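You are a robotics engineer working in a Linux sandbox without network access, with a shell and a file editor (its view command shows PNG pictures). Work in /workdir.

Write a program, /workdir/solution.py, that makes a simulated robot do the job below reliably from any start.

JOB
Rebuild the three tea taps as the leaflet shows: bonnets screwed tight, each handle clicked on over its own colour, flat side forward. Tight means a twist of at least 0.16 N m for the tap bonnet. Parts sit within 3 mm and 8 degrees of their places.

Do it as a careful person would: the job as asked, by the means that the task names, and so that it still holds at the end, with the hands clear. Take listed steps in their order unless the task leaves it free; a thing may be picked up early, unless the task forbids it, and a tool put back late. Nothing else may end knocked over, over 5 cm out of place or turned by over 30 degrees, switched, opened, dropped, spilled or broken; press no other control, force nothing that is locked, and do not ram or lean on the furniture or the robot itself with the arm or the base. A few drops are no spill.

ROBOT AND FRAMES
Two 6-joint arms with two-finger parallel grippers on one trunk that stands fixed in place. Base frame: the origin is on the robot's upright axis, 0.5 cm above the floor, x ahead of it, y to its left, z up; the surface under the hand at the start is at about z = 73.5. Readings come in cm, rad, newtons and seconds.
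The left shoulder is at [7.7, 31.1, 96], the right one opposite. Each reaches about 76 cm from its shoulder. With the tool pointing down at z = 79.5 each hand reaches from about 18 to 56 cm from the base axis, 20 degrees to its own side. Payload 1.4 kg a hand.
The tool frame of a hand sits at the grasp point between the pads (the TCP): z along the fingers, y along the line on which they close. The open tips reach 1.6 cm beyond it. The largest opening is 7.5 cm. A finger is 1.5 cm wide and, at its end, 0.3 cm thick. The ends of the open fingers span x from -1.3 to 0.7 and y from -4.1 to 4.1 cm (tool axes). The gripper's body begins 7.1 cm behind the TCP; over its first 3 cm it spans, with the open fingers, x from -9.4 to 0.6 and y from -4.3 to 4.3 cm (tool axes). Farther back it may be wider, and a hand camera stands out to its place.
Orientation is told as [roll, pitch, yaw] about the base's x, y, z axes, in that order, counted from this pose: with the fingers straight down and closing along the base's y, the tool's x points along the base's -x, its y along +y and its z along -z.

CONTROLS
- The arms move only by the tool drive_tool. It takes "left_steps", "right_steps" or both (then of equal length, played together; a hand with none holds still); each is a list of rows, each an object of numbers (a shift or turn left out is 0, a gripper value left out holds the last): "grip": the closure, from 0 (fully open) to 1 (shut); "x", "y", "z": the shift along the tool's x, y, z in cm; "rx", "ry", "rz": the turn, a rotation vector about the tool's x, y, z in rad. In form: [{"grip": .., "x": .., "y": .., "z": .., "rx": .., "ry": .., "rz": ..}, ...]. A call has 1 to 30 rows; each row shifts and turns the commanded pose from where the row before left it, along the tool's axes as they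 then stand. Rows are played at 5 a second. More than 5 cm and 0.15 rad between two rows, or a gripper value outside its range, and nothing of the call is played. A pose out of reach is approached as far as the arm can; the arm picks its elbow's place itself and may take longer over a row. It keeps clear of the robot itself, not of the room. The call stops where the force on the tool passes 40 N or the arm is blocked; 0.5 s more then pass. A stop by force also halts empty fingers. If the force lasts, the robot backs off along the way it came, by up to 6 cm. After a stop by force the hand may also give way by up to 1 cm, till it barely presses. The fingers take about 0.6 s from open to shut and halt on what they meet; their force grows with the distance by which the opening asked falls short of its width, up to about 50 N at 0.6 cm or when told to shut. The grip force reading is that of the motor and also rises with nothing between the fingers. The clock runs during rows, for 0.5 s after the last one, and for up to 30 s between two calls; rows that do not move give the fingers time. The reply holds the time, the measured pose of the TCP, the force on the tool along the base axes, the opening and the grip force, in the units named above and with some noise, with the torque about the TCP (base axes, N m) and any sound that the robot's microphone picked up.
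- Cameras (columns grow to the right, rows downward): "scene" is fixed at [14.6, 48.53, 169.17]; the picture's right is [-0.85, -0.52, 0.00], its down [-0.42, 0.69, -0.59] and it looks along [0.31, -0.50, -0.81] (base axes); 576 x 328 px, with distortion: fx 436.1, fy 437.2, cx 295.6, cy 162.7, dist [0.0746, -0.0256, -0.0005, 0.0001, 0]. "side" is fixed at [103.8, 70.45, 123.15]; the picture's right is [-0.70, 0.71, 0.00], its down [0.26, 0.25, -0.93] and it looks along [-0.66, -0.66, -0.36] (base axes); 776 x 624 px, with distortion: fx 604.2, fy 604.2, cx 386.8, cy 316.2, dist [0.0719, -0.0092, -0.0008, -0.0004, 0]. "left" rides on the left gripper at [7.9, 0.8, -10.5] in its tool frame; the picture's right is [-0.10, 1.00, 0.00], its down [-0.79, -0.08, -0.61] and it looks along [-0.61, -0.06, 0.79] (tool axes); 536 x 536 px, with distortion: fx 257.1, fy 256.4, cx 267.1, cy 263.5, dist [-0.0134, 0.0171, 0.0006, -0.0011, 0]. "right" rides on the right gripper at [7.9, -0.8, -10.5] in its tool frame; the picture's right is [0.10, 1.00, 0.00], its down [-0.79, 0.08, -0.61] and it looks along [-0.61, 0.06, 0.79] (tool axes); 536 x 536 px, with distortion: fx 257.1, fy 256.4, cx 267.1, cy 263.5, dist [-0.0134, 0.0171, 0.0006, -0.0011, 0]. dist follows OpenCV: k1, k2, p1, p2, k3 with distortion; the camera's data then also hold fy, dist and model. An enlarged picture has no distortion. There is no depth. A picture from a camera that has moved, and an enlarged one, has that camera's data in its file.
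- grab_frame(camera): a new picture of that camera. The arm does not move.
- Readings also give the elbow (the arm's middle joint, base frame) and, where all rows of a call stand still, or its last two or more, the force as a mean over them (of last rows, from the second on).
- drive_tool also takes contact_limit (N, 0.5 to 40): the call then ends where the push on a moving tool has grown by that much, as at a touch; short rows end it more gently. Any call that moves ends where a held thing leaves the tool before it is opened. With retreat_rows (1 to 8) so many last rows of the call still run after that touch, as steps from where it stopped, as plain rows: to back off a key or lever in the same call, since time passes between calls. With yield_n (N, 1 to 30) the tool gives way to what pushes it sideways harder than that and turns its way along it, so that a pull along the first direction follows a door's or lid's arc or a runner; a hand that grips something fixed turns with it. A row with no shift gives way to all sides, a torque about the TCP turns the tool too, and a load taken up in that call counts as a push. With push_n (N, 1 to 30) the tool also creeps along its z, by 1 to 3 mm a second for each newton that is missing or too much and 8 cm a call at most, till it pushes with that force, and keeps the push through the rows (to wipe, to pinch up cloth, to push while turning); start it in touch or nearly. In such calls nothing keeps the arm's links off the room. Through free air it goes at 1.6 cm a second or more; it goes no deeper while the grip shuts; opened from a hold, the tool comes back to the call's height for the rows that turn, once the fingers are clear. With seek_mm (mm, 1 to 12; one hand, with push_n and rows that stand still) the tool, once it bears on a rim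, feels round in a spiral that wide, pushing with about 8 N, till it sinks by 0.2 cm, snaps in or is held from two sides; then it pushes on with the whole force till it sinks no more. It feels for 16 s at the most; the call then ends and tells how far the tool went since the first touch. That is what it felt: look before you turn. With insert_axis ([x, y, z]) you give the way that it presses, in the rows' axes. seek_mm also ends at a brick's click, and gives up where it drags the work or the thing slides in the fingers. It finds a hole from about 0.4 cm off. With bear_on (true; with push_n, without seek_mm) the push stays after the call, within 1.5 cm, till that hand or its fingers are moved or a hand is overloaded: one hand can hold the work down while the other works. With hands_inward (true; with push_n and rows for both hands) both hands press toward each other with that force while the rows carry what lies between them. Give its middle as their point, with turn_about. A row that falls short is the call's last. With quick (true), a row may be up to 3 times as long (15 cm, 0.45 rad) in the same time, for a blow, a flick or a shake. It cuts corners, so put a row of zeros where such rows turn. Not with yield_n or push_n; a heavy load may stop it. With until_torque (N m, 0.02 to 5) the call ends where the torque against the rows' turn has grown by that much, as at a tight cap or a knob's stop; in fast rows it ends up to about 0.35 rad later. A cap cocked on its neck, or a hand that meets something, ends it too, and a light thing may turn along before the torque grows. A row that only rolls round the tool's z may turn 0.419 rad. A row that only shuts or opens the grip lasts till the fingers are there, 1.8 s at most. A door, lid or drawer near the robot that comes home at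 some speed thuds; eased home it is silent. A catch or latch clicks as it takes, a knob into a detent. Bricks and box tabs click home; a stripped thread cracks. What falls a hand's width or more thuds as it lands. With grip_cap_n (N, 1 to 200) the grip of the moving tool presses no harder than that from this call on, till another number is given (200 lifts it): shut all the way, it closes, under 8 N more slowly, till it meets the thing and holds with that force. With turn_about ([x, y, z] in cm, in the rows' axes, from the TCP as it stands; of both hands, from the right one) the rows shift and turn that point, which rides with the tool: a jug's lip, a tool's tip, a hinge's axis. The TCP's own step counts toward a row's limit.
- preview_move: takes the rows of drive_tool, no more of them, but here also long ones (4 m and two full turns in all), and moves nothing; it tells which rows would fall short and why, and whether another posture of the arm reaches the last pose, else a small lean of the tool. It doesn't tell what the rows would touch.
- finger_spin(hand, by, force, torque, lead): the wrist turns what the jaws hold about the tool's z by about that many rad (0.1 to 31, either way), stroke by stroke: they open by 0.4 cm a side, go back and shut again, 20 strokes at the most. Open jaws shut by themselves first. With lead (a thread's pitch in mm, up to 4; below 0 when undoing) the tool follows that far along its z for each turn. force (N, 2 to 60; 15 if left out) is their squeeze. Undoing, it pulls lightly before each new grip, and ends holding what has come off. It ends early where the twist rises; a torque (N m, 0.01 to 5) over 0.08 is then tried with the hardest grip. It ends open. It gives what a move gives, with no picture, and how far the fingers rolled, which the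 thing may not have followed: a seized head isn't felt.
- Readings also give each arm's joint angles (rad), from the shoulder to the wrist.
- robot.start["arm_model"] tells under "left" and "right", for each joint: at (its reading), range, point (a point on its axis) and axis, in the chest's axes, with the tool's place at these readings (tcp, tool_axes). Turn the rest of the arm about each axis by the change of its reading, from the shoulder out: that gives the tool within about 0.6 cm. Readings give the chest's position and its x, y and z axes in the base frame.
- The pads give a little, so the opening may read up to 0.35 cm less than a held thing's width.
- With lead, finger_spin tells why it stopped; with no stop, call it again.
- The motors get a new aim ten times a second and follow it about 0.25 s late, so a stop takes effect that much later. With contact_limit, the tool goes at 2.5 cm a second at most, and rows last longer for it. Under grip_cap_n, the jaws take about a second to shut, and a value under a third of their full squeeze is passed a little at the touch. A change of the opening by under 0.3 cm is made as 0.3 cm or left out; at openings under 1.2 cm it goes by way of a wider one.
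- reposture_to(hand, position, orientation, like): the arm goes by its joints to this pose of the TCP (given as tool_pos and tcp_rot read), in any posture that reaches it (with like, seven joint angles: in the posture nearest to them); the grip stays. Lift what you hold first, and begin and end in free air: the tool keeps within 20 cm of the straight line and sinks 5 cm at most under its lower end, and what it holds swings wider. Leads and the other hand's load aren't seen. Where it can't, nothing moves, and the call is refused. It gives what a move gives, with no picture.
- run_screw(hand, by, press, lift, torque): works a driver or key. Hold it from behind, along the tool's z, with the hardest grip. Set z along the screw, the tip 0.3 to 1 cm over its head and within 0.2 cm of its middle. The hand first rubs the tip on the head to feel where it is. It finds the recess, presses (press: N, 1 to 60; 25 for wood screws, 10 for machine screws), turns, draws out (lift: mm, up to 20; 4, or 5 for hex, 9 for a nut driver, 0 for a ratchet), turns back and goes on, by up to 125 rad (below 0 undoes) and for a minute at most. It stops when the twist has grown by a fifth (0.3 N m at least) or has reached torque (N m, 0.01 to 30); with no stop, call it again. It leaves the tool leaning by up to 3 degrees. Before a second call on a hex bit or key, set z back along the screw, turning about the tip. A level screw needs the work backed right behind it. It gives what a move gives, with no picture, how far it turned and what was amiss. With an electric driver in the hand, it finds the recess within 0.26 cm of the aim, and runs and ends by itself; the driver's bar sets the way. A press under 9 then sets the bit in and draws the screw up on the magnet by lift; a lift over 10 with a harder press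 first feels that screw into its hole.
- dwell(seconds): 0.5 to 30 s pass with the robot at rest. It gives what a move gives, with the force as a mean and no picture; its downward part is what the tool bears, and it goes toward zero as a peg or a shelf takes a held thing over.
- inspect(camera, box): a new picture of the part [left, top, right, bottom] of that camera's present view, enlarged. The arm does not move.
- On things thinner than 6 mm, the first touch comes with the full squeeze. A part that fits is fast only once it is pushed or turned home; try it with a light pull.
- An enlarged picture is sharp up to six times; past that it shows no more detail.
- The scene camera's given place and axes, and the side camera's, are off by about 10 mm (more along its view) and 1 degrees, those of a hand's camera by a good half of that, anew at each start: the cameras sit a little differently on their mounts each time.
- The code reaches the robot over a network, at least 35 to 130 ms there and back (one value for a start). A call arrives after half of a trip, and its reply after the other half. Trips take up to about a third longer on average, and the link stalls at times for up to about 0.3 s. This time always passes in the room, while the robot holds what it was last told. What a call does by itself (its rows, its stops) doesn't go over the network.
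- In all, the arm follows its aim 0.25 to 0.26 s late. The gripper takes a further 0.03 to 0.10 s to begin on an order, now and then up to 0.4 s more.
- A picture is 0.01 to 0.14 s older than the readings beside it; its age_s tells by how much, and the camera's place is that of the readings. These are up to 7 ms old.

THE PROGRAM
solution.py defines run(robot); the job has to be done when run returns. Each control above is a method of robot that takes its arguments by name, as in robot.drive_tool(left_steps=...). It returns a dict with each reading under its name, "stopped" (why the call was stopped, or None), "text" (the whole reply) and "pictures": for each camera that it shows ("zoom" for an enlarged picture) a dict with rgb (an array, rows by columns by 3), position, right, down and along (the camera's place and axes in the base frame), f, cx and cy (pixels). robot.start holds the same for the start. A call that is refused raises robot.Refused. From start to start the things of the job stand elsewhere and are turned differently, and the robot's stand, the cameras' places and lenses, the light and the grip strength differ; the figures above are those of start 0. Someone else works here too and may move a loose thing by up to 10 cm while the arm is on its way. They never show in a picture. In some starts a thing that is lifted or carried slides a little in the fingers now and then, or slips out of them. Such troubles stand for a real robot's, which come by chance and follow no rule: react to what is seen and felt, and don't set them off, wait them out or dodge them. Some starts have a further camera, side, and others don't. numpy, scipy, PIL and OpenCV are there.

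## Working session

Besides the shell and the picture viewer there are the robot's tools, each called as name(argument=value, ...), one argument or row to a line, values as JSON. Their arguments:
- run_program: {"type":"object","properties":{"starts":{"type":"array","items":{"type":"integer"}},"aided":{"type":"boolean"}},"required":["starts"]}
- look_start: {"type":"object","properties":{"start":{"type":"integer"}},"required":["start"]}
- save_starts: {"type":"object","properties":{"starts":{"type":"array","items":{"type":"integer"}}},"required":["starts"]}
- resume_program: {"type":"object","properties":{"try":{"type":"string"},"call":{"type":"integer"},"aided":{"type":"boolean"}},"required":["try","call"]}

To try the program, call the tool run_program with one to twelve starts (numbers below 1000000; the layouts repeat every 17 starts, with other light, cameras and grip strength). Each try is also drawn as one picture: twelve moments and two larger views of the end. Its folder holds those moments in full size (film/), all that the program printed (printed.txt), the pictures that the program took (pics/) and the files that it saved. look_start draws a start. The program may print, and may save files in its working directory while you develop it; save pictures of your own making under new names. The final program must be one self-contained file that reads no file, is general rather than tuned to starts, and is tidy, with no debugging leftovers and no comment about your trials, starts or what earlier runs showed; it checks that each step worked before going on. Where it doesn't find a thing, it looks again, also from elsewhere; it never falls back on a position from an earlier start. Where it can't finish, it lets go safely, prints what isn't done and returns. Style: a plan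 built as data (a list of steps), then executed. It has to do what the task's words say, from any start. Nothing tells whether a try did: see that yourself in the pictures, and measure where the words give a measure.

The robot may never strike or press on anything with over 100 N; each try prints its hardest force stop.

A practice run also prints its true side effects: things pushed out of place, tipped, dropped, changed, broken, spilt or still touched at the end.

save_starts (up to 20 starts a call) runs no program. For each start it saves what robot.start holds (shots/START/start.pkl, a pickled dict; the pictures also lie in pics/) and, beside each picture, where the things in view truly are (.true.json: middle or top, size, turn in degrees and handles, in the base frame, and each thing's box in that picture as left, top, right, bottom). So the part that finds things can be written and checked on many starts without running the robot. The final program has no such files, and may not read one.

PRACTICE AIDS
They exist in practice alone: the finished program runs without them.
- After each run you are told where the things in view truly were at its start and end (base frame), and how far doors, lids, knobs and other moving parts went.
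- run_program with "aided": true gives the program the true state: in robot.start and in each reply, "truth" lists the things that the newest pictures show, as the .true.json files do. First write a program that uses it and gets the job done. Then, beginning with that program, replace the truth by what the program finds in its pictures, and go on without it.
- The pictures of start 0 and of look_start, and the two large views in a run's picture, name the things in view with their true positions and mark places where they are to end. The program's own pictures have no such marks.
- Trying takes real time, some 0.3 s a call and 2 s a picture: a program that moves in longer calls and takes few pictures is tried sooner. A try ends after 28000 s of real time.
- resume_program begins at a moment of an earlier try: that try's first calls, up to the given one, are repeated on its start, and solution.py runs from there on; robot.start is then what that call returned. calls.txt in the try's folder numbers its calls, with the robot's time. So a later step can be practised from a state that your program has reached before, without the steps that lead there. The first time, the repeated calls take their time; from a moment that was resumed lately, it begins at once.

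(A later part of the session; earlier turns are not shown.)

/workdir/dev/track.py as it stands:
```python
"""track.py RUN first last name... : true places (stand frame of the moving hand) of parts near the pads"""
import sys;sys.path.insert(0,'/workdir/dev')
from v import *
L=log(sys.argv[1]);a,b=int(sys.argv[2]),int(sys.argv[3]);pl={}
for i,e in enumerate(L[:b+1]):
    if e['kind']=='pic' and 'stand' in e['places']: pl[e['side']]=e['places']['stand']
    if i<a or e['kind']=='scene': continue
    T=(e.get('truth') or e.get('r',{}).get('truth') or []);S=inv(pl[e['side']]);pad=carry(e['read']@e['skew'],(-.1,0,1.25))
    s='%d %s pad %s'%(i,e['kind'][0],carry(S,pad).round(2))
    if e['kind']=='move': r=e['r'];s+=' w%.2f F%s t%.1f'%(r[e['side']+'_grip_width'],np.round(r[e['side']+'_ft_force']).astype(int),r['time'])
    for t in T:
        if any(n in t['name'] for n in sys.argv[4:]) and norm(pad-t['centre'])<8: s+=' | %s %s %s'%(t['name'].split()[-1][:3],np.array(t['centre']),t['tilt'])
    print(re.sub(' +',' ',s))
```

run_program(
  starts=[117,118,119,120,121,122,123,124,125,126,127,128],
  aided=true,
)

```text
start 117: the program ran to its end; ended at 1442 s after 1294 calls; force stops 0; side effects: none; picture: runs/023_start117/film.png
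truly, at the start (base frame, cm): rubber seat plug middle [50.6, 37.0, 77.0], turned -117.0 degrees; white stem middle [55.9, 34.2, 77.7], turned -117.0 degrees; steel spring middle [61.3, 31.5, 77.0], turned -117.0 degrees; rubber seat plug middle [48.1, 32.1, 77.0], turned -117.0 degrees; white stem middle [53.4, 29.3, 77.7], turned -117.0 degrees; steel spring middle [58.7, 26.6, 77.0], turned -117.0 degrees; rubber seat plug middle [45.6, 27.2, 77.0], turned -117.0 degrees; white stem middle [50.9, 24.5, 77.7], turned -117.0 degrees; steel spring middle [56.2, 21.7, 77.0], turned -117.0 degrees; tap bonnet middle [55.4, -23.4, 77.1], turned -93.0 degrees; red tap handle middle [64.7, -29.3, 78.8], turned -93.0 degrees; tap bonnet middle [55.2, -28.9, 77.1], turned -93.0 degrees; yellow tap handle middle [64.4, -34.8, 78.8], turned -93.0 degrees; tap bonnet middle [55.0, -34.4, 77.1], turned -93.0 degrees; green tap handle middle [64.9, -23.8, 78.8], turned -93.0 degrees; kitchen roll middle [56.7, 49.9, 86.3], turned -86.0 degrees
truly, at the end (base frame, cm): rubber seat plug middle [50.8, -10.1, 82.8], turned -177.0 degrees; white stem middle [50.9, -10.1, 85.5], turned -177.0 degrees; steel spring middle [50.9, -10.2, 85.1], turned -164.0 degrees; rubber seat plug middle [50.2, -0.6, 82.8], turned -154.0 degrees; white stem middle [50.3, -0.6, 85.5], turned -155.0 degrees; steel spring middle [50.3, -0.6, 85.1], turned -145.0 degrees; rubber seat plug middle [49.7, 8.9, 82.8], turned -132.0 degrees; white stem middle [49.7, 8.9, 85.5], turned -139.0 degrees; steel spring middle [49.6, 8.9, 85.1], turned -144.0 degrees; tap bonnet middle [50.8, -10.1, 85.2], turned -77.0 degrees; red tap handle middle [49.7, 8.9, 89.9], turned -86.0 degrees; tap bonnet middle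 [49.7, 8.9, 85.2], turned -43.0 degrees; yellow tap handle middle [50.3, -0.6, 89.9], turned -86.0 degrees; tap bonnet middle [50.3, -0.6, 85.2], turned -44.0 degrees; green tap handle middle [50.8, -10.1, 89.9], turned -87.0 degrees; kitchen roll middle [56.7, 49.9, 86.3], turned -86.0 degrees

start 118: the program ran to its end; ended at 1367 s after 1262 calls; force stops 0; side effects: none; picture: runs/023_start118/film.png
truly, at the start (base frame, cm): rubber seat plug middle [49.3, 36.0, 76.9], turned -99.0 degrees; white stem middle [55.2, 35.1, 77.5], turned -99.0 degrees; steel spring middle [61.1, 34.2, 76.9], turned -99.0 degrees; rubber seat plug middle [48.4, 30.6, 76.9], turned -99.0 degrees; white stem middle [54.4, 29.7, 77.5], turned -99.0 degrees; steel spring middle [60.3, 28.8, 76.9], turned -99.0 degrees; rubber seat plug middle [47.6, 25.1, 76.9], turned -99.0 degrees; white stem middle [53.5, 24.2, 77.5], turned -99.0 degrees; steel spring middle [59.5, 23.3, 76.9], turned -99.0 degrees; tap bonnet middle [46.0, -23.1, 77.0], turned -83.0 degrees; red tap handle middle [56.1, -27.3, 78.7], turned -83.0 degrees; tap bonnet middle [46.7, -28.5, 77.0], turned -83.0 degrees; yellow tap handle middle [56.8, -32.8, 78.7], turned -83.0 degrees; tap bonnet middle [47.4, -34.0, 77.0], turned -83.0 degrees; green tap handle middle [55.4, -21.9, 78.7], turned -83.0 degrees; kitchen roll middle [58.3, 50.9, 86.2], turned -87.0 degrees
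truly, at the end (base frame, cm): rubber seat plug middle [52.1, -9.0, 82.7], turned -165.0 degrees; white stem middle [52.1, -9.0, 85.3], turned -155.0 degrees; steel spring middle [51.5, 0.4, 85.0], turned -138.0 degrees; rubber seat plug middle [51.6, 0.4, 82.7], turned -138.0 degrees; white stem middle [51.6, 0.4, 85.3], turned -134.0 degrees; steel spring middle [52.2, -9.0, 85.0], turned -151.0 degrees; rubber seat plug middle [51.1, 9.9, 82.7], turned -117.0 degrees; white stem middle [51.1, 9.9, 85.3], turned -119.0 degrees; steel spring middle [51.1, 9.8, 85.0], turned -119.0 degrees; tap bonnet middle [52.1, -9.0, 85.0], turned -86.0 degrees; red tap handle middle [51.1, 9.9, 89.8], turned -86.0 degrees; tap bonnet middle [51.6, 0.4, 85.0], turned -77.0 degrees; yellow tap handle middle [51.6, 0.4, 89.8], turned -87.0 degrees; tap bonnet middle [51.1, 9.9, 85.0], turned -48.0 degrees; green tap handle middle [52.1, -9.0, 89.8], turned -87.0 degrees; blue peg board middle [51.6, -27.9, 75.6], turned -83.0 degrees

start 119: the program ran to its end; ended at 1596 s after 1365 calls; force stops 0; side effects: none; picture: runs/023_start119/film.png
truly, at the start (base frame, cm): rubber seat plug middle [45.0, 25.1, 76.5], turned -89.0 degrees; white stem middle [51.0, 25.2, 77.1], turned -89.0 degrees; steel spring middle [57.0, 25.2, 76.5], turned -89.0 degrees; rubber seat plug middle [45.1, 19.6, 76.5], turned -89.0 degrees; white stem middle [51.1, 19.7, 77.1], turned -89.0 degrees; steel spring middle [57.1, 19.7, 76.5], turned -89.0 degrees; rubber seat plug middle [45.1, 14.1, 76.5], turned -89.0 degrees; white stem middle [51.1, 14.2, 77.1], turned -89.0 degrees; steel spring middle [57.1, 14.2, 76.5], turned -89.0 degrees; tap bonnet middle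 [50.8, -27.1, 76.6], turned -61.0 degrees; red tap handle middle [61.7, -27.3, 78.3], turned -61.0 degrees; tap bonnet middle [53.4, -31.9, 76.6], turned -61.0 degrees; yellow tap handle middle [64.4, -32.1, 78.3], turned -61.0 degrees; tap bonnet middle [56.0, -36.7, 76.6], turned -61.0 degrees; green tap handle middle [59.1, -22.5, 78.3], turned -61.0 degrees; kitchen roll middle [60.6, 46.2, 85.8], turned -91.0 degrees
truly, at the end (base frame, cm): rubber seat plug middle [50.3, -3.7, 82.3], turned -121.0 degrees; white stem middle [50.2, -3.7, 84.9], turned -122.0 degrees; steel spring middle [50.2, -13.2, 84.6], turned -87.0 degrees; rubber seat plug middle [50.4, 5.8, 82.3], turned -98.0 degrees; white stem middle [50.4, 5.8, 84.9], turned -111.0 degrees; rubber seat plug middle [50.2, -13.1, 82.3], turned -110.0 degrees; white stem middle [50.2, -13.1, 84.9], turned -94.0 degrees; steel spring middle [50.4, 5.9, 84.6], turned -102.0 degrees; tap bonnet middle [50.4, 5.8, 84.6], turned -16.0 degrees; red tap handle middle [50.4, 5.8, 89.3], turned -90.0 degrees; tap bonnet middle [50.3, -3.7, 84.6], turned -17.0 degrees; yellow tap handle middle [50.3, -3.7, 89.3], turned -91.0 degrees; tap bonnet middle [50.1, -13.2, 84.6], turned -29.0 degrees; green tap handle middle [50.1, -13.2, 89.3], turned -91.0 degrees; kitchen roll middle [60.6, 46.2, 85.8], turned -91.0 degrees; blue drain board middle [51.1, 19.6, 74.9], turned -89.0 degrees

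start 120: the program ran to its end; ended at 1582 s after 1400 calls; force stops 0; side effects: none; picture: runs/023_start120/film.png
truly, at the start (base frame, cm): rubber seat plug middle [46.1, 24.6, 76.8], turned -95.0 degrees; white stem middle [52.1, 24.1, 77.4], turned -95.0 degrees; steel spring middle [58.0, 23.5, 76.8], turned -95.0 degrees; rubber seat plug middle [45.6, 19.2, 76.8], turned -95.0 degrees; white stem middle [51.5, 18.6, 77.4], turned -95.0 degrees; steel spring middle [57.5, 18.0, 76.8], turned -95.0 degrees; rubber seat plug middle [45.0, 13.7, 76.8], turned -95.0 degrees; white stem middle [51.0, 13.1, 77.4], turned -95.0 degrees; steel spring middle [57.0, 12.6, 76.8], turned -95.0 degrees; tap bonnet middle [39.4, -31.0, 76.9], turned -115.0 degrees; red tap handle middle [45.7, -40.0, 78.6], turned -115.0 degrees; tap bonnet middle [37.1, -36.0, 76.9], turned -115.0 degrees; yellow tap handle middle [43.3, -45.0, 78.6], turned -115.0 degrees; tap bonnet middle [34.7, -41.0, 76.9], turned -115.0 degrees; green tap handle middle [48.0, -35.0, 78.6], turned -115.0 degrees; blue peg board middle [41.6, -38.1, 75.5], turned -115.0 degrees
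truly, at the end (base frame, cm): rubber seat plug middle [50.8, -8.5, 82.6], turned -126.0 degrees; white stem middle [50.8, -8.5, 85.2], turned -138.0 degrees; steel spring middle [49.7, -18.0, 84.9], turned -149.0 degrees; rubber seat plug middle [51.9, 1.0, 82.6], turned -113.0 degrees; white stem middle [51.9, 1.0, 85.2], turned -112.0 degrees; steel spring middle [50.9, -8.5, 84.9], turned -128.0 degrees; rubber seat plug middle [49.7, -17.9, 82.6], turned -137.0 degrees; white stem middle [49.7, -17.9, 85.2], turned -124.0 degrees; steel spring middle [51.9, 1.0, 84.9], turned -108.0 degrees; tap bonnet middle [52.0, 1.0, 84.9], turned -20.0 degrees; red tap handle middle [51.9, 0.9, 89.7], turned -75.0 degrees; tap bonnet middle [50.8, -8.5, 84.9], turned -25.0 degrees; yellow tap handle middle [50.8, -8.5, 89.6], turned -97.0 degrees; tap bonnet middle [49.7, -17.9, 84.9], turned -66.0 degrees; green tap handle middle [49.7, -17.9, 89.6], turned -97.0 degrees; blue peg board middle [41.5, -38.1, 75.5], turned -115.0 degrees
Giving up on a step: the stand is not in sight
Not done: click red handle

start 121: the program ran to its end; ended at 1497 s after 1305 calls; force stops 0; side effects: none; picture: runs/023_start121/film.png
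truly, at the start (base frame, cm): rubber seat plug middle [45.9, 28.8, 76.8], turned -92.0 degrees; white stem middle [51.9, 28.6, 77.5], turned -92.0 degrees; steel spring middle [57.9, 28.5, 76.8], turned -92.0 degrees; rubber seat plug middle [45.7, 23.3, 76.8], turned -92.0 degrees; white stem middle [51.7, 23.1, 77.5], turned -92.0 degrees; steel spring middle [57.7, 23.0, 76.8], turned -92.0 degrees; rubber seat plug middle [45.6, 17.8, 76.8], turned -92.0 degrees; white stem middle [51.6, 17.6, 77.5], turned -92.0 degrees; steel spring middle [57.6, 17.5, 76.8], turned -92.0 degrees; tap bonnet middle [54.0, -26.2, 76.9], turned -103.0 degrees; red tap handle middle [62.0, -33.7, 78.6], turned -103.0 degrees; tap bonnet middle [52.7, -31.6, 76.9], turned -103.0 degrees; yellow tap handle middle [60.7, -39.1, 78.6], turned -103.0 degrees; tap bonnet middle [51.5, -37.0, 76.9], turned -103.0 degrees; green tap handle middle [63.2, -28.4, 78.6], turned -103.0 degrees; kitchen roll middle [62.7, 43.0, 86.1], turned -93.0 degrees
truly, at the end (base frame, cm): rubber seat plug middle [51.2, 3.1, 82.6], turned -122.0 degrees; white stem middle [50.8, -6.5, 85.3], turned -134.0 degrees; steel spring middle [50.4, -16.0, 84.9], turned -143.0 degrees; rubber seat plug middle [50.8, -6.5, 82.6], turned -122.0 degrees; white stem middle [51.3, 3.0, 85.3], turned -110.0 degrees; steel spring middle [50.9, -6.4, 84.9], turned -124.0 degrees; rubber seat plug middle [50.4, -15.9, 82.6], turned -133.0 degrees; white stem middle [50.4, -16.0, 85.3], turned -99.0 degrees; steel spring middle [51.3, 3.0, 84.9], turned -96.0 degrees; tap bonnet middle [50.8, -6.5, 84.9], turned -77.0 degrees; red tap handle middle [51.3, 3.0, 89.7], turned -93.0 degrees; tap bonnet middle [51.3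, 3.0, 85.0], turned -48.0 degrees; yellow tap handle middle [50.8, -6.5, 89.7], turned -93.0 degrees; tap bonnet middle [50.4, -15.9, 84.9], turned -73.0 degrees; green tap handle middle [50.4, -15.9, 89.7], turned -93.0 degrees; blue drain board middle [51.7, 23.1, 75.2], turned -92.0 degrees

start 122: the program ran to its end; ended at 2199 s after 2068 calls; force stops 0; side effects: none; picture: runs/023_start122/film.png
truly, at the start (base frame, cm): rubber seat plug middle [42.5, 34.6, 76.7], turned -90.0 degrees; white stem middle [48.5, 34.7, 77.3], turned -90.0 degrees; steel spring middle [54.5, 34.7, 76.7], turned -90.0 degrees; rubber seat plug middle [42.5, 29.1, 76.7], turned -90.0 degrees; white stem middle [48.5, 29.2, 77.3], turned -90.0 degrees; steel spring middle [54.5, 29.2, 76.7], turned -90.0 degrees; rubber seat plug middle [42.5, 23.6, 76.7], turned -90.0 degrees; white stem middle [48.5, 23.7, 77.3], turned -90.0 degrees; steel spring middle [54.5, 23.7, 76.7], turned -90.0 degrees; tap bonnet middle [55.1, -22.3, 76.8], turned -52.0 degrees; red tap handle middle [66.0, -20.8, 78.5], turned -52.0 degrees; tap bonnet middle [58.5, -26.7, 76.8], turned -52.0 degrees; yellow tap handle middle [69.3, -25.1, 78.5], turned -52.0 degrees; tap bonnet middle [61.8, -31.0, 76.8], turned -52.0 degrees; green tap handle middle [62.6, -16.5, 78.5], turned -52.0 degrees; kitchen roll middle [53.5, 54.5, 86.0], turned -83.0 degrees
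truly, at the end (base frame, cm): rubber seat plug middle [51.3, -5.8, 82.5], turned -163.0 degrees; white stem middle [51.3, -5.8, 85.1], turned -145.0 degrees; steel spring middle [50.1, 3.6, 84.8], turned -131.0 degrees; rubber seat plug middle [50.1, 3.7, 82.5], turned -124.0 degrees; white stem middle [50.1, 3.7, 85.2], turned -119.0 degrees; steel spring middle [51.3, -5.8, 84.8], turned -133.0 degrees; rubber seat plug middle [49.0, 13.1, 82.5], turned -103.0 degrees; white stem middle [49.0, 13.1, 85.1], turned -97.0 degrees; tap bonnet middle [49.0, 13.1, 84.8], turned -4.0 degrees; red tap handle middle [49.0, 13.1, 89.6], turned -83.0 degrees; tap bonnet middle [50.1, 3.7, 84.8], turned -13.0 degrees; yellow tap handle middle [51.4, -5.8, 89.5], turned -83.0 degrees; tap bonnet middle [51.3, -5.8, 84.8], turned -13.0 degrees; green tap handle middle [50.1, 3.7, 89.5], turned -83.0 degrees; blue drain board middle [48.5, 29.2, 75.1], turned -90.0 degrees; kitchen roll middle [53.5, 54.5, 86.0], turned -83.0 degrees
Giving up on a step: the yellow handle is not clicked on straight
Giving up on a step: the green handle is not clicked on straight
Not done: click yellow handle
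Not done: click green handle

start 123: the program ran to its end; ended at 1414 s after 1274 calls; force stops 0; side effects: none; picture: runs/023_start123/film.png
truly, at the start (base frame, cm): rubber seat plug middle [44.4, 37.3, 75.7], turned -79.0 degrees; white stem middle [50.3, 38.4, 76.4], turned -79.0 degrees; steel spring middle [56.2, 39.6, 75.7], turned -79.0 degrees; rubber seat plug middle [45.5, 31.9, 75.7], turned -79.0 degrees; white stem middle [51.3, 33.0, 76.4], turned -79.0 degrees; steel spring middle [57.2, 34.2, 75.7], turned -79.0 degrees; rubber seat plug middle [46.5, 26.5, 75.7], turned -79.0 degrees; white stem middle [52.4, 27.6, 76.4], turned -79.0 degrees; steel spring middle [58.3, 28.8, 75.7], turned -79.0 degrees; tap bonnet middle [43.3, -18.2, 75.8], turned -71.0 degrees; red tap handle middle [54.0, -20.3, 77.5], turned -71.0 degrees; tap bonnet middle [45.1, -23.4, 75.8], turned -71.0 degrees; yellow tap handle middle [55.9, -25.5, 77.5], turned -71.0 degrees; tap bonnet middle [46.9, -28.6, 75.8], turned -71.0 degrees; green tap handle middle [52.2, -15.1, 77.5], turned -71.0 degrees; kitchen roll middle [54.7, 55.2, 85.0], turned -83.0 degrees
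truly, at the end (base frame, cm): rubber seat plug middle [49.9, 13.9, 81.6], turned -114.0 degrees; white stem middle [49.9, 14.0, 84.2], turned -114.0 degrees; steel spring middle [49.9, 13.9, 83.9], turned -114.0 degrees; rubber seat plug middle [50.9, 4.5, 81.6], turned -110.0 degrees; white stem middle [50.9, 4.5, 84.2], turned -126.0 degrees; steel spring middle [51.0, 4.5, 83.9], turned -120.0 degrees; rubber seat plug middle [52.0, -5.0, 81.6], turned -104.0 degrees; white stem middle [52.0, -5.0, 84.2], turned -127.0 degrees; steel spring middle [52.1, -5.0, 83.9], turned -126.0 degrees; tap bonnet middle [49.9, 13.9, 83.9], turned -34.0 degrees; red tap handle middle [49.9, 13.9, 88.6], turned -84.0 degrees; tap bonnet middle [52.0, -5.0, 83.9], turned -53.0 degrees; yellow tap handle middle [51.0, 4.5, 88.6], turned -84.0 degrees; tap bonnet middle [51.0, 4.5, 83.9], turned 5.0 degrees; green tap handle middle [52.0, -5.0, 88.6], turned -84.0 degrees; blue drain board middle [51.3, 33.0, 74.1], turned -79.0 degrees

start 124: the program ran to its end; ended at 1433 s after 1280 calls; force stops 0; side effects: none; picture: runs/023_start124/film.png
truly, at the start (base frame, cm): rubber seat plug middle [47.5, 31.9, 75.3], turned -85.0 degrees; white stem middle [53.5, 32.4, 76.0], turned -85.0 degrees; steel spring middle [59.5, 33.0, 75.3], turned -85.0 degrees; rubber seat plug middle [48.1, 26.4, 75.3], turned -85.0 degrees; white stem middle [54.0, 27.0, 76.0], turned -85.0 degrees; steel spring middle [60.0, 27.6, 75.3], turned -85.0 degrees; rubber seat plug middle [48.6, 20.9, 75.3], turned -85.0 degrees; white stem middle [54.6, 21.5, 76.0], turned -85.0 degrees; steel spring middle [60.5, 22.1, 75.3], turned -85.0 degrees; tap bonnet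 middle [42.3, -24.4, 75.4], turned -100.0 degrees; red tap handle middle [50.8, -31.4, 77.1], turned -100.0 degrees; tap bonnet middle [41.4, -29.8, 75.4], turned -100.0 degrees; yellow tap handle middle [49.8, -36.8, 77.1], turned -100.0 degrees; tap bonnet middle [40.5, -35.2, 75.4], turned -100.0 degrees; green tap handle middle [51.7, -26.0, 77.1], turned -100.0 degrees; kitchen roll middle [55.3, 48.6, 84.6], turned -87.0 degrees
truly, at the end (base frame, cm): rubber seat plug middle [48.2, 7.6, 81.1], turned -136.0 degrees; white stem middle [48.8, -1.9, 83.8], turned -128.0 degrees; steel spring middle [49.4, -11.4, 83.4], turned -136.0 degrees; rubber seat plug middle [48.8, -1.9, 81.1], turned -116.0 degrees; white stem middle [49.3, -11.3, 83.8], turned -118.0 degrees; steel spring middle [48.9, -2.0, 83.4], turned -120.0 degrees; rubber seat plug middle [49.3, -11.4, 81.1], turned -107.0 degrees; white stem middle [48.2, 7.6, 83.8], turned -147.0 degrees; steel spring middle [48.2, 7.6, 83.4], turned 82.0 degrees; tap bonnet middle [48.2, 7.6, 83.5], turned -173.0 degrees; red tap handle middle [48.2, 7.6, 88.2], turned -87.0 degrees; tap bonnet middle [48.8, -1.9, 83.5], turned -95.0 degrees; yellow tap handle middle [48.8, -1.9, 88.2], turned -87.0 degrees; tap bonnet middle [49.3, -11.4, 83.5], turned -78.0 degrees; green tap handle middle [49.3, -11.4, 88.2], turned -87.0 degrees; blue peg board middle [46.3, -30.6, 74.0], turned -100.0 degrees

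start 125: the program ran to its end; ended at 1568 s after 1398 calls; force stops 0; side effects: tap towels tipped; tap towels on the floor; tap towels was pushed out of place; picture: runs/023_start125/film.png
truly, at the start (base frame, cm): rubber seat plug middle [38.6, 32.7, 76.5], turned -70.0 degrees; white stem middle [44.3, 34.7, 77.2], turned -70.0 degrees; steel spring middle [49.9, 36.7, 76.5], turned -70.0 degrees; rubber seat plug middle [40.4, 27.5, 76.5], turned -70.0 degrees; white stem middle [46.1, 29.5, 77.2], turned -70.0 degrees; steel spring middle [51.7, 31.5, 76.5], turned -70.0 degrees; rubber seat plug middle [42.3, 22.3, 76.5], turned -70.0 degrees; white stem middle [47.9, 24.3, 77.2], turned -70.0 degrees; steel spring middle [53.6, 26.3, 76.5], turned -70.0 degrees; tap bonnet middle [44.8, -21.1, 76.6], turned -93.0 degrees; red tap handle middle [54.0, -27.0, 78.3], turned -93.0 degrees; tap bonnet middle [44.5, -26.6, 76.6], turned -93.0 degrees; yellow tap handle middle [53.8, -32.5, 78.3], turned -93.0 degrees; tap bonnet middle [44.3, -32.1, 76.6], turned -93.0 degrees; green tap handle middle [54.3, -21.5, 78.3], turned -93.0 degrees; kitchen roll middle [55.3, 50.3, 85.8], turned -87.0 degrees
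truly, at the end (base frame, cm): rubber seat plug middle [48.1, 9.4, 82.3], turned -106.0 degrees; white stem middle [48.1, 9.4, 85.0], turned -82.0 degrees; steel spring middle [48.1, 9.4, 84.6], turned -30.0 degrees; rubber seat plug middle [48.6, -0.1, 82.3], turned -97.0 degrees; white stem middle [48.6, -0.1, 85.0], turned -108.0 degrees; steel spring middle [48.6, -0.2, 84.6], turned -117.0 degrees; rubber seat plug middle [49.1, -9.6, 82.3], turned -97.0 degrees; white stem middle [49.1, -9.6, 85.0], turned -108.0 degrees; tap bonnet middle [48.1, 9.4, 84.6], turned -87.0 degrees; red tap handle middle [48.1, 9.4, 89.4], turned -87.0 degrees; tap bonnet middle [48.6, -0.1, 84.6], turned -103.0 degrees; yellow tap handle middle [48.6, -0.1, 89.4], turned -87.0 degrees; tap bonnet middle [49.1, -9.6, 84.6], turned -67.0 degrees; green tap handle middle [49.1, -9.6, 89.4], turned -87.0 degrees; blue drain board middle [46.0, 29.4, 74.9], turned -70.0 degrees; blue peg board middle [49.4, -26.8, 75.2], turned -93.0 degrees

start 126: the program ran to its end; ended at 1630 s after 1361 calls; force stops 0; side effects: none; picture: runs/023_start126/film.png
truly, at the start (base frame, cm): rubber seat plug middle [34.0, 33.2, 75.9], turned -86.0 degrees; white stem middle [40.0, 33.6, 76.5], turned -86.0 degrees; steel spring middle [45.9, 34.1, 75.9], turned -86.0 degrees; rubber seat plug middle [34.4, 27.7, 75.9], turned -86.0 degrees; white stem middle [40.4, 28.2, 76.5], turned -86.0 degrees; steel spring middle [46.3, 28.6, 75.9], turned -86.0 degrees; rubber seat plug middle [34.8, 22.2, 75.9], turned -86.0 degrees; white stem middle [40.8, 22.7, 76.5], turned -86.0 degrees; steel spring middle [46.7, 23.1, 75.9], turned -86.0 degrees; tap bonnet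 middle [51.5, -17.7, 76.0], turned -82.0 degrees; red tap handle middle [61.7, -21.8, 77.7], turned -82.0 degrees; tap bonnet middle [52.3, -23.2, 76.0], turned -82.0 degrees; yellow tap handle middle [62.5, -27.3, 77.7], turned -82.0 degrees; tap bonnet middle [53.1, -28.6, 76.0], turned -82.0 degrees; green tap handle middle [60.9, -16.4, 77.7], turned -82.0 degrees; blue drain board middle [40.4, 28.2, 74.3], turned -86.0 degrees
truly, at the end (base frame, cm): rubber seat plug middle [52.5, 1.6, 81.7], turned 163.0 degrees; white stem middle [51.7, 11.1, 84.3], turned -126.0 degrees; steel spring middle [51.8, 11.1, 84.0], turned -115.0 degrees; rubber seat plug middle [51.7, 11.0, 81.7], turned -115.0 degrees; white stem middle [52.5, 1.6, 84.3], turned -123.0 degrees; steel spring middle [52.6, 1.5, 84.0], turned -113.0 degrees; rubber seat plug middle [53.3, -7.9, 81.7], turned -124.0 degrees; white stem middle [53.4, -7.9, 84.3], turned -67.0 degrees; steel spring middle [53.4, -7.9, 84.0], turned -107.0 degrees; tap bonnet middle [53.3, -7.9, 84.0], turned -79.0 degrees; red tap handle middle [51.7, 11.0, 88.8], turned -85.0 degrees; tap bonnet middle [52.5, 1.6, 84.0], turned -85.0 degrees; yellow tap handle middle [52.5, 1.6, 88.8], turned -84.0 degrees; tap bonnet middle [51.7, 11.0, 84.0], turned -55.0 degrees; green tap handle middle [53.3, -7.9, 88.8], turned 95.0 degrees; blue drain board middle [40.3, 28.2, 74.3], turned -86.0 degrees

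start 127: the program ran to its end; ended at 1549 s after 1341 calls; force stops 0; side effects: none; picture: runs/023_start127/film.png
truly, at the start (base frame, cm): rubber seat plug middle [41.1, 36.1, 75.5], turned -106.0 degrees; white stem middle [46.8, 34.4, 76.1], turned -106.0 degrees; steel spring middle [52.6, 32.7, 75.5], turned -106.0 degrees; rubber seat plug middle [39.5, 30.8, 75.5], turned -106.0 degrees; white stem middle [45.3, 29.1, 76.1], turned -106.0 degrees; steel spring middle [51.0, 27.4, 75.5], turned -106.0 degrees; rubber seat plug middle [38.0, 25.5, 75.5], turned -106.0 degrees; white stem middle [43.7, 23.8, 76.1], turned -106.0 degrees; steel spring middle [49.5, 22.1, 75.5], turned -106.0 degrees; tap bonnet middle [55.1, -19.9, 75.6], turned -79.0 degrees; red tap handle middle [65.5, -23.4, 77.3], turned -79.0 degrees; tap bonnet middle [56.2, -25.3, 75.6], turned -79.0 degrees; yellow tap handle middle [66.6, -28.8, 77.3], turned -79.0 degrees; tap bonnet middle [57.3, -30.7, 75.6], turned -79.0 degrees; green tap handle middle [64.4, -18.0, 77.3], turned -79.0 degrees; blue drain board middle [45.3, 29.1, 73.9], turned -106.0 degrees
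truly, at the end (base frame, cm): rubber seat plug middle [48.9, -1.2, 81.3], turned -171.0 degrees; white stem middle [49.5, -10.7, 83.9], turned 180.0 degrees; steel spring middle [49.5, -10.8, 83.6], turned -164.0 degrees; rubber seat plug middle [48.3, 8.2, 81.3], turned -138.0 degrees; white stem middle [48.9, -1.2, 83.9], turned -160.0 degrees; steel spring middle [48.9, -1.3, 83.6], turned -146.0 degrees; rubber seat plug middle [49.4, -10.7, 81.3], turned -137.0 degrees; white stem middle [48.3, 8.2, 83.9], turned -145.0 degrees; steel spring middle [48.3, 8.3, 83.6], turned -134.0 degrees; tap bonnet middle [49.5, -10.7, 83.6], turned -65.0 degrees; red tap handle middle [48.3, 8.3, 88.4], turned -86.0 degrees; tap bonnet middle [48.9, -1.2, 83.6], turned -42.0 degrees; yellow tap handle middle [48.9, -1.2, 88.4], turned -87.0 degrees; tap bonnet middle [48.3, 8.3, 83.6], turned 14.0 degrees; green tap handle middle [49.5, -10.7, 88.4], turned -87.0 degrees; blue drain board middle [45.3, 29.1, 73.9], turned -106.0 degrees

start 128: the program ran to its end; ended at 1566 s after 1409 calls; force stops 0; side effects: none; picture: runs/023_start128/film.png
truly, at the start (base frame, cm): rubber seat plug middle [39.2, 31.4, 76.5], turned -89.0 degrees; white stem middle [45.2, 31.6, 77.2], turned -89.0 degrees; steel spring middle [51.2, 31.7, 76.5], turned -89.0 degrees; rubber seat plug middle [39.3, 25.9, 76.5], turned -89.0 degrees; white stem middle [45.3, 26.1, 77.2], turned -89.0 degrees; steel spring middle [51.3, 26.2, 76.5], turned -89.0 degrees; rubber seat plug middle [39.5, 20.4, 76.5], turned -89.0 degrees; white stem middle [45.5, 20.6, 77.2], turned -89.0 degrees; steel spring middle [51.4, 20.7, 76.5], turned -89.0 degrees; tap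 bonnet middle [53.0, -23.0, 76.6], turned -96.0 degrees; red tap handle middle [61.8, -29.5, 78.3], turned -96.0 degrees; tap bonnet middle [52.4, -28.5, 76.6], turned -96.0 degrees; yellow tap handle middle [61.3, -35.0, 78.3], turned -96.0 degrees; tap bonnet middle [51.8, -34.0, 76.6], turned -96.0 degrees; green tap handle middle [62.4, -24.0, 78.3], turned -96.0 degrees; kitchen roll middle [57.8, 49.1, 85.8], turned -88.0 degrees
truly, at the end (base frame, cm): rubber seat plug middle [49.9, 8.2, 82.3], turned -108.0 degrees; white stem middle [49.8, 8.3, 85.0], turned -120.0 degrees; steel spring middle [50.2, -1.4, 84.6], turned -126.0 degrees; rubber seat plug middle [50.3, -1.3, 82.3], turned -99.0 degrees; white stem middle [50.2, -1.3, 85.0], turned -117.0 degrees; steel spring middle [49.9, 8.3, 84.6], turned -106.0 degrees; rubber seat plug middle [50.6, -10.8, 82.4], turned -119.0 degrees; white stem middle [50.6, -10.8, 85.0], turned -86.0 degrees; steel spring middle [50.6, -10.8, 84.7], turned -118.0 degrees; tap bonnet middle [50.6, -10.8, 84.7], turned -74.0 degrees; red tap handle middle [49.9, 8.2, 89.4], turned -87.0 degrees; tap bonnet middle [49.9, 8.2, 84.7], turned -38.0 degrees; yellow tap handle middle [50.3, -1.3, 89.4], turned -89.0 degrees; tap bonnet middle [50.3, -1.3, 84.7], turned -48.0 degrees; green tap handle middle [50.6, -10.8, 89.4], turned -88.0 degrees; blue drain board middle [45.3, 26.1, 74.9], turned -89.0 degrees
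```

```bash
cd /workdir; grep  "TROUBLE\|!!" runs/023*/out.txt | grep -v snap | cut -c15-120 | sed 's/.out.txt//'; grep -h "^colours" runs/02[23]*/out.txt; grep -h PRESSED runs/023*/out.txt | awk '{printf $2" "}'
```

```text
119:TROUBLE 400 the spring is askew in the green tap
120:TROUBLE 1180 the stand is not in sight
120:TROUBLE 1191 the stand is not in sight
120:TROUBLE 1202 the stand is not in sight
120:TROUBLE 1213 the stand is not in sight
120:TROUBLE 1224 the stand is not in sight
120:TROUBLE 1235 the stand is not in sight
121:TROUBLE 450 the spring has turned in the fingers
122:TROUBLE 1268 the handle does not go into the red tap
122:TROUBLE 1347 the handle is askew in the red tap
122:TROUBLE 1497 the handle did not stay in the yellow tap
122:TROUBLE 1573 the yellow handle is not clicked on straight
122:TROUBLE 1633 the yellow handle is not clicked on straight
122:TROUBLE 1677 the yellow handle is not clicked on straight
122:TROUBLE 1725 the yellow handle is not clicked on straight
122:TROUBLE 1770 the yellow handle is not clicked on straight
122:TROUBLE 1852 the green handle is not clicked on straight
122:TROUBLE 1894 the green handle is not clicked on straight
122:TROUBLE 1930 the green handle is not clicked on straight
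122:TROUBLE 1967 the green handle is not clicked on straight
122:TROUBLE 2001 the green handle is not clicked on straight
122:TROUBLE 2042 the green handle is not clicked on straight
124:TROUBLE 504 the bonnet is askew in the red tap
125:TROUBLE 462 the spring is not where it was
125:   !! 481 521.90 None thud
125:TROUBLE 517 the spring has turned in the fingers
126:   !! 1225 1467.90 stopped in row 7 (right hand): the held thing left the tool; the commanded 
126:TROUBLE 1226 the handle slipped out of the fingers
126:TROUBLE 1245 the handle is not where it was
127:   !! 471 543.70 stopped in row 6 (right hand): the held thing left the tool; the commanded po
127:TROUBLE 472 the bonnet slipped out of the fingers
colours ('green', 'red', 'yellow') [-0.24  0.25  0.02  0.45 -0.29 -0.16  0.27  0.15 -0.42]
colours ('green', 'red', 'yellow') [-0.2   0.25 -0.02  0.48 -0.32 -0.15  0.3   0.11 -0.41]
colours ('green', 'red', 'yellow') [-0.23  0.27 -0.    0.46 -0.36 -0.09  0.28  0.12 -0.4 ]
colours ('green', 'red', 'yellow') [-0.24  0.25  0.03  0.29 -0.29 -0.01  0.28  0.09 -0.36]
colours ('green', 'red', 'yellow') [-0.28  0.26  0.04  0.52 -0.36 -0.15  0.32  0.13 -0.45]
colours ('green', 'red', 'yellow') [-0.19  0.25 -0.03  0.5  -0.33 -0.17  0.33  0.12 -0.45]
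colours ('green', 'red', 'yellow') [-0.26  0.27  0.03  0.44 -0.31 -0.12  0.26  0.16 -0.42]
colours ('green', 'red', 'yellow') [-0.28  0.28  0.02  0.49 -0.32 -0.16  0.34  0.17 -0.51]
colours ('green', 'red', 'yellow') [-0.19  0.27 -0.05  0.55 -0.34 -0.2   0.35  0.12 -0.47]
colours ('green', 'red', 'yellow') [-0.21  0.28 -0.02  0.53 -0.39 -0.14  0.26  0.03 -0.26]
colours ('green', 'red', 'yellow') [-0.17  0.31 -0.09  0.56 -0.38 -0.19  0.39  0.14 -0.53]
colours ('yellow', 'red', 'green') [ 0.12 -0.03 -0.09  0.5  -0.31 -0.19  0.33  0.15 -0.48]
colours ('green', 'red', 'yellow') [-0.23  0.25 -0.01  0.51 -0.33 -0.18  0.33  0.11 -0.44]
colours ('green', 'red', 'yellow') [-0.25  0.24  0.03  0.45 -0.34 -0.1   0.26  0.1  -0.37]
colours ('green', 'red', 'yellow') [-0.22  0.25  0.    0.45 -0.37 -0.07  0.28  0.08 -0.37]
colours ('green', 'red', 'yellow') [-0.23  0.27 -0.01  0.45 -0.3  -0.16  0.29  0.14 -0.42]
colours ('green', 'red', 'yellow') [-0.23  0.28 -0.02  0.55 -0.34 -0.21  0.34  0.16 -0.51]
colours ('green', 'red', 'yellow') [-0.22  0.27 -0.02  0.46 -0.32 -0.13  0.29  0.14 -0.43]
6.92 6.92 6.93 6.87 6.92 6.90 6.89 6.91 6.92 6.91 6.91 6.85 6.92 6.94 6.89 6.86 6.90 6.92 6.90 6.92 6.92 6.88 6.87 6.87 6.86 6.91 6.93 6.85 6.92 6.94 6.89 6.90 6.88 6.89 6.94 6.92 
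```

```bash
cd /workdir && grep -n "^find\|^mount" runs/023_start122/out.txt | cut -c1-160; grep -B8 "TROUBLE 1180" runs/023_start120/out.txt | cut -c1-200; python3 dev/brief.py 023_start125 +SEARCH | cut -c1-400;  python3 dev/brief.py 023_start126 +SEARCH +slipped| cut -c1-500; python3 dev/brief.py 023_start127 +SEARCH | cut -c1-400; python3 dev/v.py 023_start126 1352 023_start122 7 9 023_start120 1177 1179 023_start125 462 470 481 -c 4 -h 400
```

```text
2:mount left [ 0.17  0.31 -0.86 -0.13  0.22 -0.13] 0.75
3:find 4 left drain board [0.68 0.38 0.5  0.35 0.21 0.26 0.19 0.22 0.2  0.19 0.24 0.19] 350
4:find 4 left stand [0.63 0.18 0.15] 446
5:mount right [ 0.1  -0.14 -0.9   0.36 -0.37 -0.18] 0.87
6:find 9 right peg board [0.7  0.28 0.28 0.24 0.2  0.7  0.19 0.46 0.26 0.69 0.29 0.24] 269
7:find 9 right stand [0.62 0.18 0.23] 411
   look 1174 stand 0.67 118 shift [-0.17 -0.24  0.12] [-0.09 -0.14 -0.03]
   examine 1175 handle stand 0.47 315 moved [ 0.07  0.03 -0.06] [-0.23 -0.15  1.33] alt 0 TRUE [51.9, 0.9, 89.7] tilt 0 yaw -75.0 d [ 0.7 -0.9 -0.4]
   NOW [-0.    0.02 11.98] 0 21
STEP 20 call 1176 click handle red attempt 0
   EASIEST right 13 48 0 0.68
   look 1177 stand 0.65 54 shift [ 0.15 -0.01 -0.28] [-0.29 -0.18  0.26]
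   look 1179 stand 0.76 23 shift [-0.01  0.   -0.01] [-0.32  0.02  0.3 ]
find 1180 right stand [0.07 0.11 0.13] 349
TROUBLE 1180 the stand is not in sight
== 023_start125
463 fit spring red #1: SEARCH spring [3.45 37.71 .81] e.15 SCAN 474 .42 91 [-. .2 -.2] e.40 EASIEST left 6 48 0 .93 e.36 !! thud e.47 e.46 LOWERED 0 0 9.93 e.47 TROUBLE 517 the spring has turned in the fingers
== 023_start126
1208 fit handle green: EASIEST right 12 33 0 .23 e.57 !!stopped in row 7 (right hand): the held thing left the tool; the comma TROUBLE 1226 the handle slipped out of the fingers
1227 fit handle green #1: SEARCH handle [6.35 -18.31 3.46] e.11 SCAN 1238 .61 92 [.1 -.3 -.2] e.60 EASIEST right 12 -42 -180 2.43 e.12 TROUBLE 1245 the handle is not where it was
1246 fit handle green #2: SEARCH handle [6.14 -18.44 1.22] e.11 SCAN 1257 .33 92 [10.3 9.9 .1] SCAN 1260 .32 93 [-3.2 14.4 . ] SCAN 1263 .66 92 [.2 . -.3] e.61 EASIEST right 12 68 0 1.56 e.71 e.42 e.40 LOWERED 0 0 12.91 e.40 LOWERED 0 0 11.84 e.44 NOW [.11 .05 11.96] 0 10
== 023_start127
473 fit bonnet red #1: SEARCH bonnet [5.72 -22.06 9.69] e.15 SCAN 486 .70 0 [.3 .2 -.3] e.67 EASIEST right 11 33 -50 .52 e.48 e.51 e.52 LOWERED 0 0 9.35 e.47 NOW [-.01 -.04 9.43] 0 100Traceback (most recent call last):
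  File "/workdir/dev/v.py", line 27, in <module>
    while L[i]['kind']!='pic': i+=1
          ~^^^
IndexError: list index out of range
```

View /workdir/tmp/a.png

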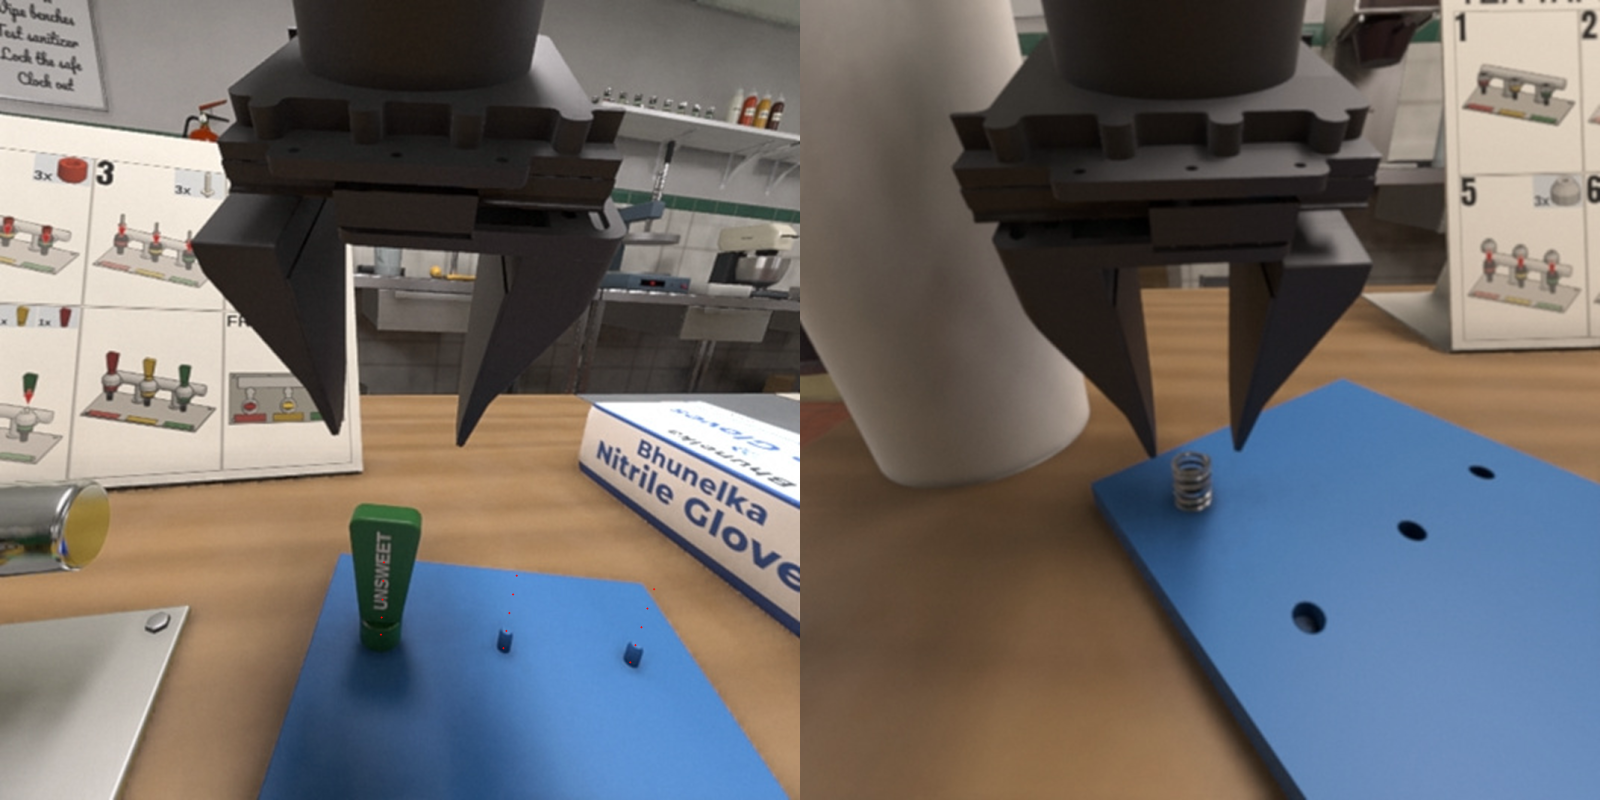

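```bash
cd /workdir && grep "examine.*handle" runs/023_start126/out.txt | tail -1 | cut -c1-30; python3 dev/v.py 023_start126 1245 1290 023_start122 10 023_start120 1177 023_start125 462 470 478 481 -c 4 -h 400; python3 dev/track.py 023_start125 440 463 spring | cut -c1-150 | tail -12
```

```text
   examine 1347 handle stand 0
452 p pad [ 0.08 -0.04 10.94] | spr [48.6 -0.2 84.6] 1
453 m pad [ 0.04 -0.02 10.85] w2.86 F[ 1 -2 0] t478.2 | spr [48.7 -0.2 84.6] 0
454 m pad [-0.1 0.09 14.07] w2.86 F[-2 1 -1] t480.0 | spr [48.7 -0.2 84.6] 0
455 p pad [-0.13 0.11 13.97] | spr [48.7 -0.2 84.6] 0
456 p pad [-0.1 0.09 13.97] | spr [48.7 -0.2 84.6] 0
457 p pad [-0.1 0.09 13.97] | spr [48.7 -0.2 84.6] 0
458 m pad [ 3.47 37.51 6.61] w2.86 F[0 0 0] t487.9 | spr [50.7 31.9 76.8] 36
459 p pad [ 3.47 37.51 6.61] | spr [50.7 31.6 76.8] 49
460 m pad [ 3.44 37.71 4.21] w2.86 F[-1 2 1] t489.4 | spr [50.9 30.8 76.3] 90
461 p pad [ 3.44 37.71 4.21] | spr [50.9 30.8 76.3] 90
462 p pad [ 3.44 37.71 4.21] | spr [50.9 30.8 76.3] 90
463 m pad [ 3.4 37.7 4.25] w2.86 F[0 0 1] t490.7 | spr [50.9 30.8 76.3] 90
```

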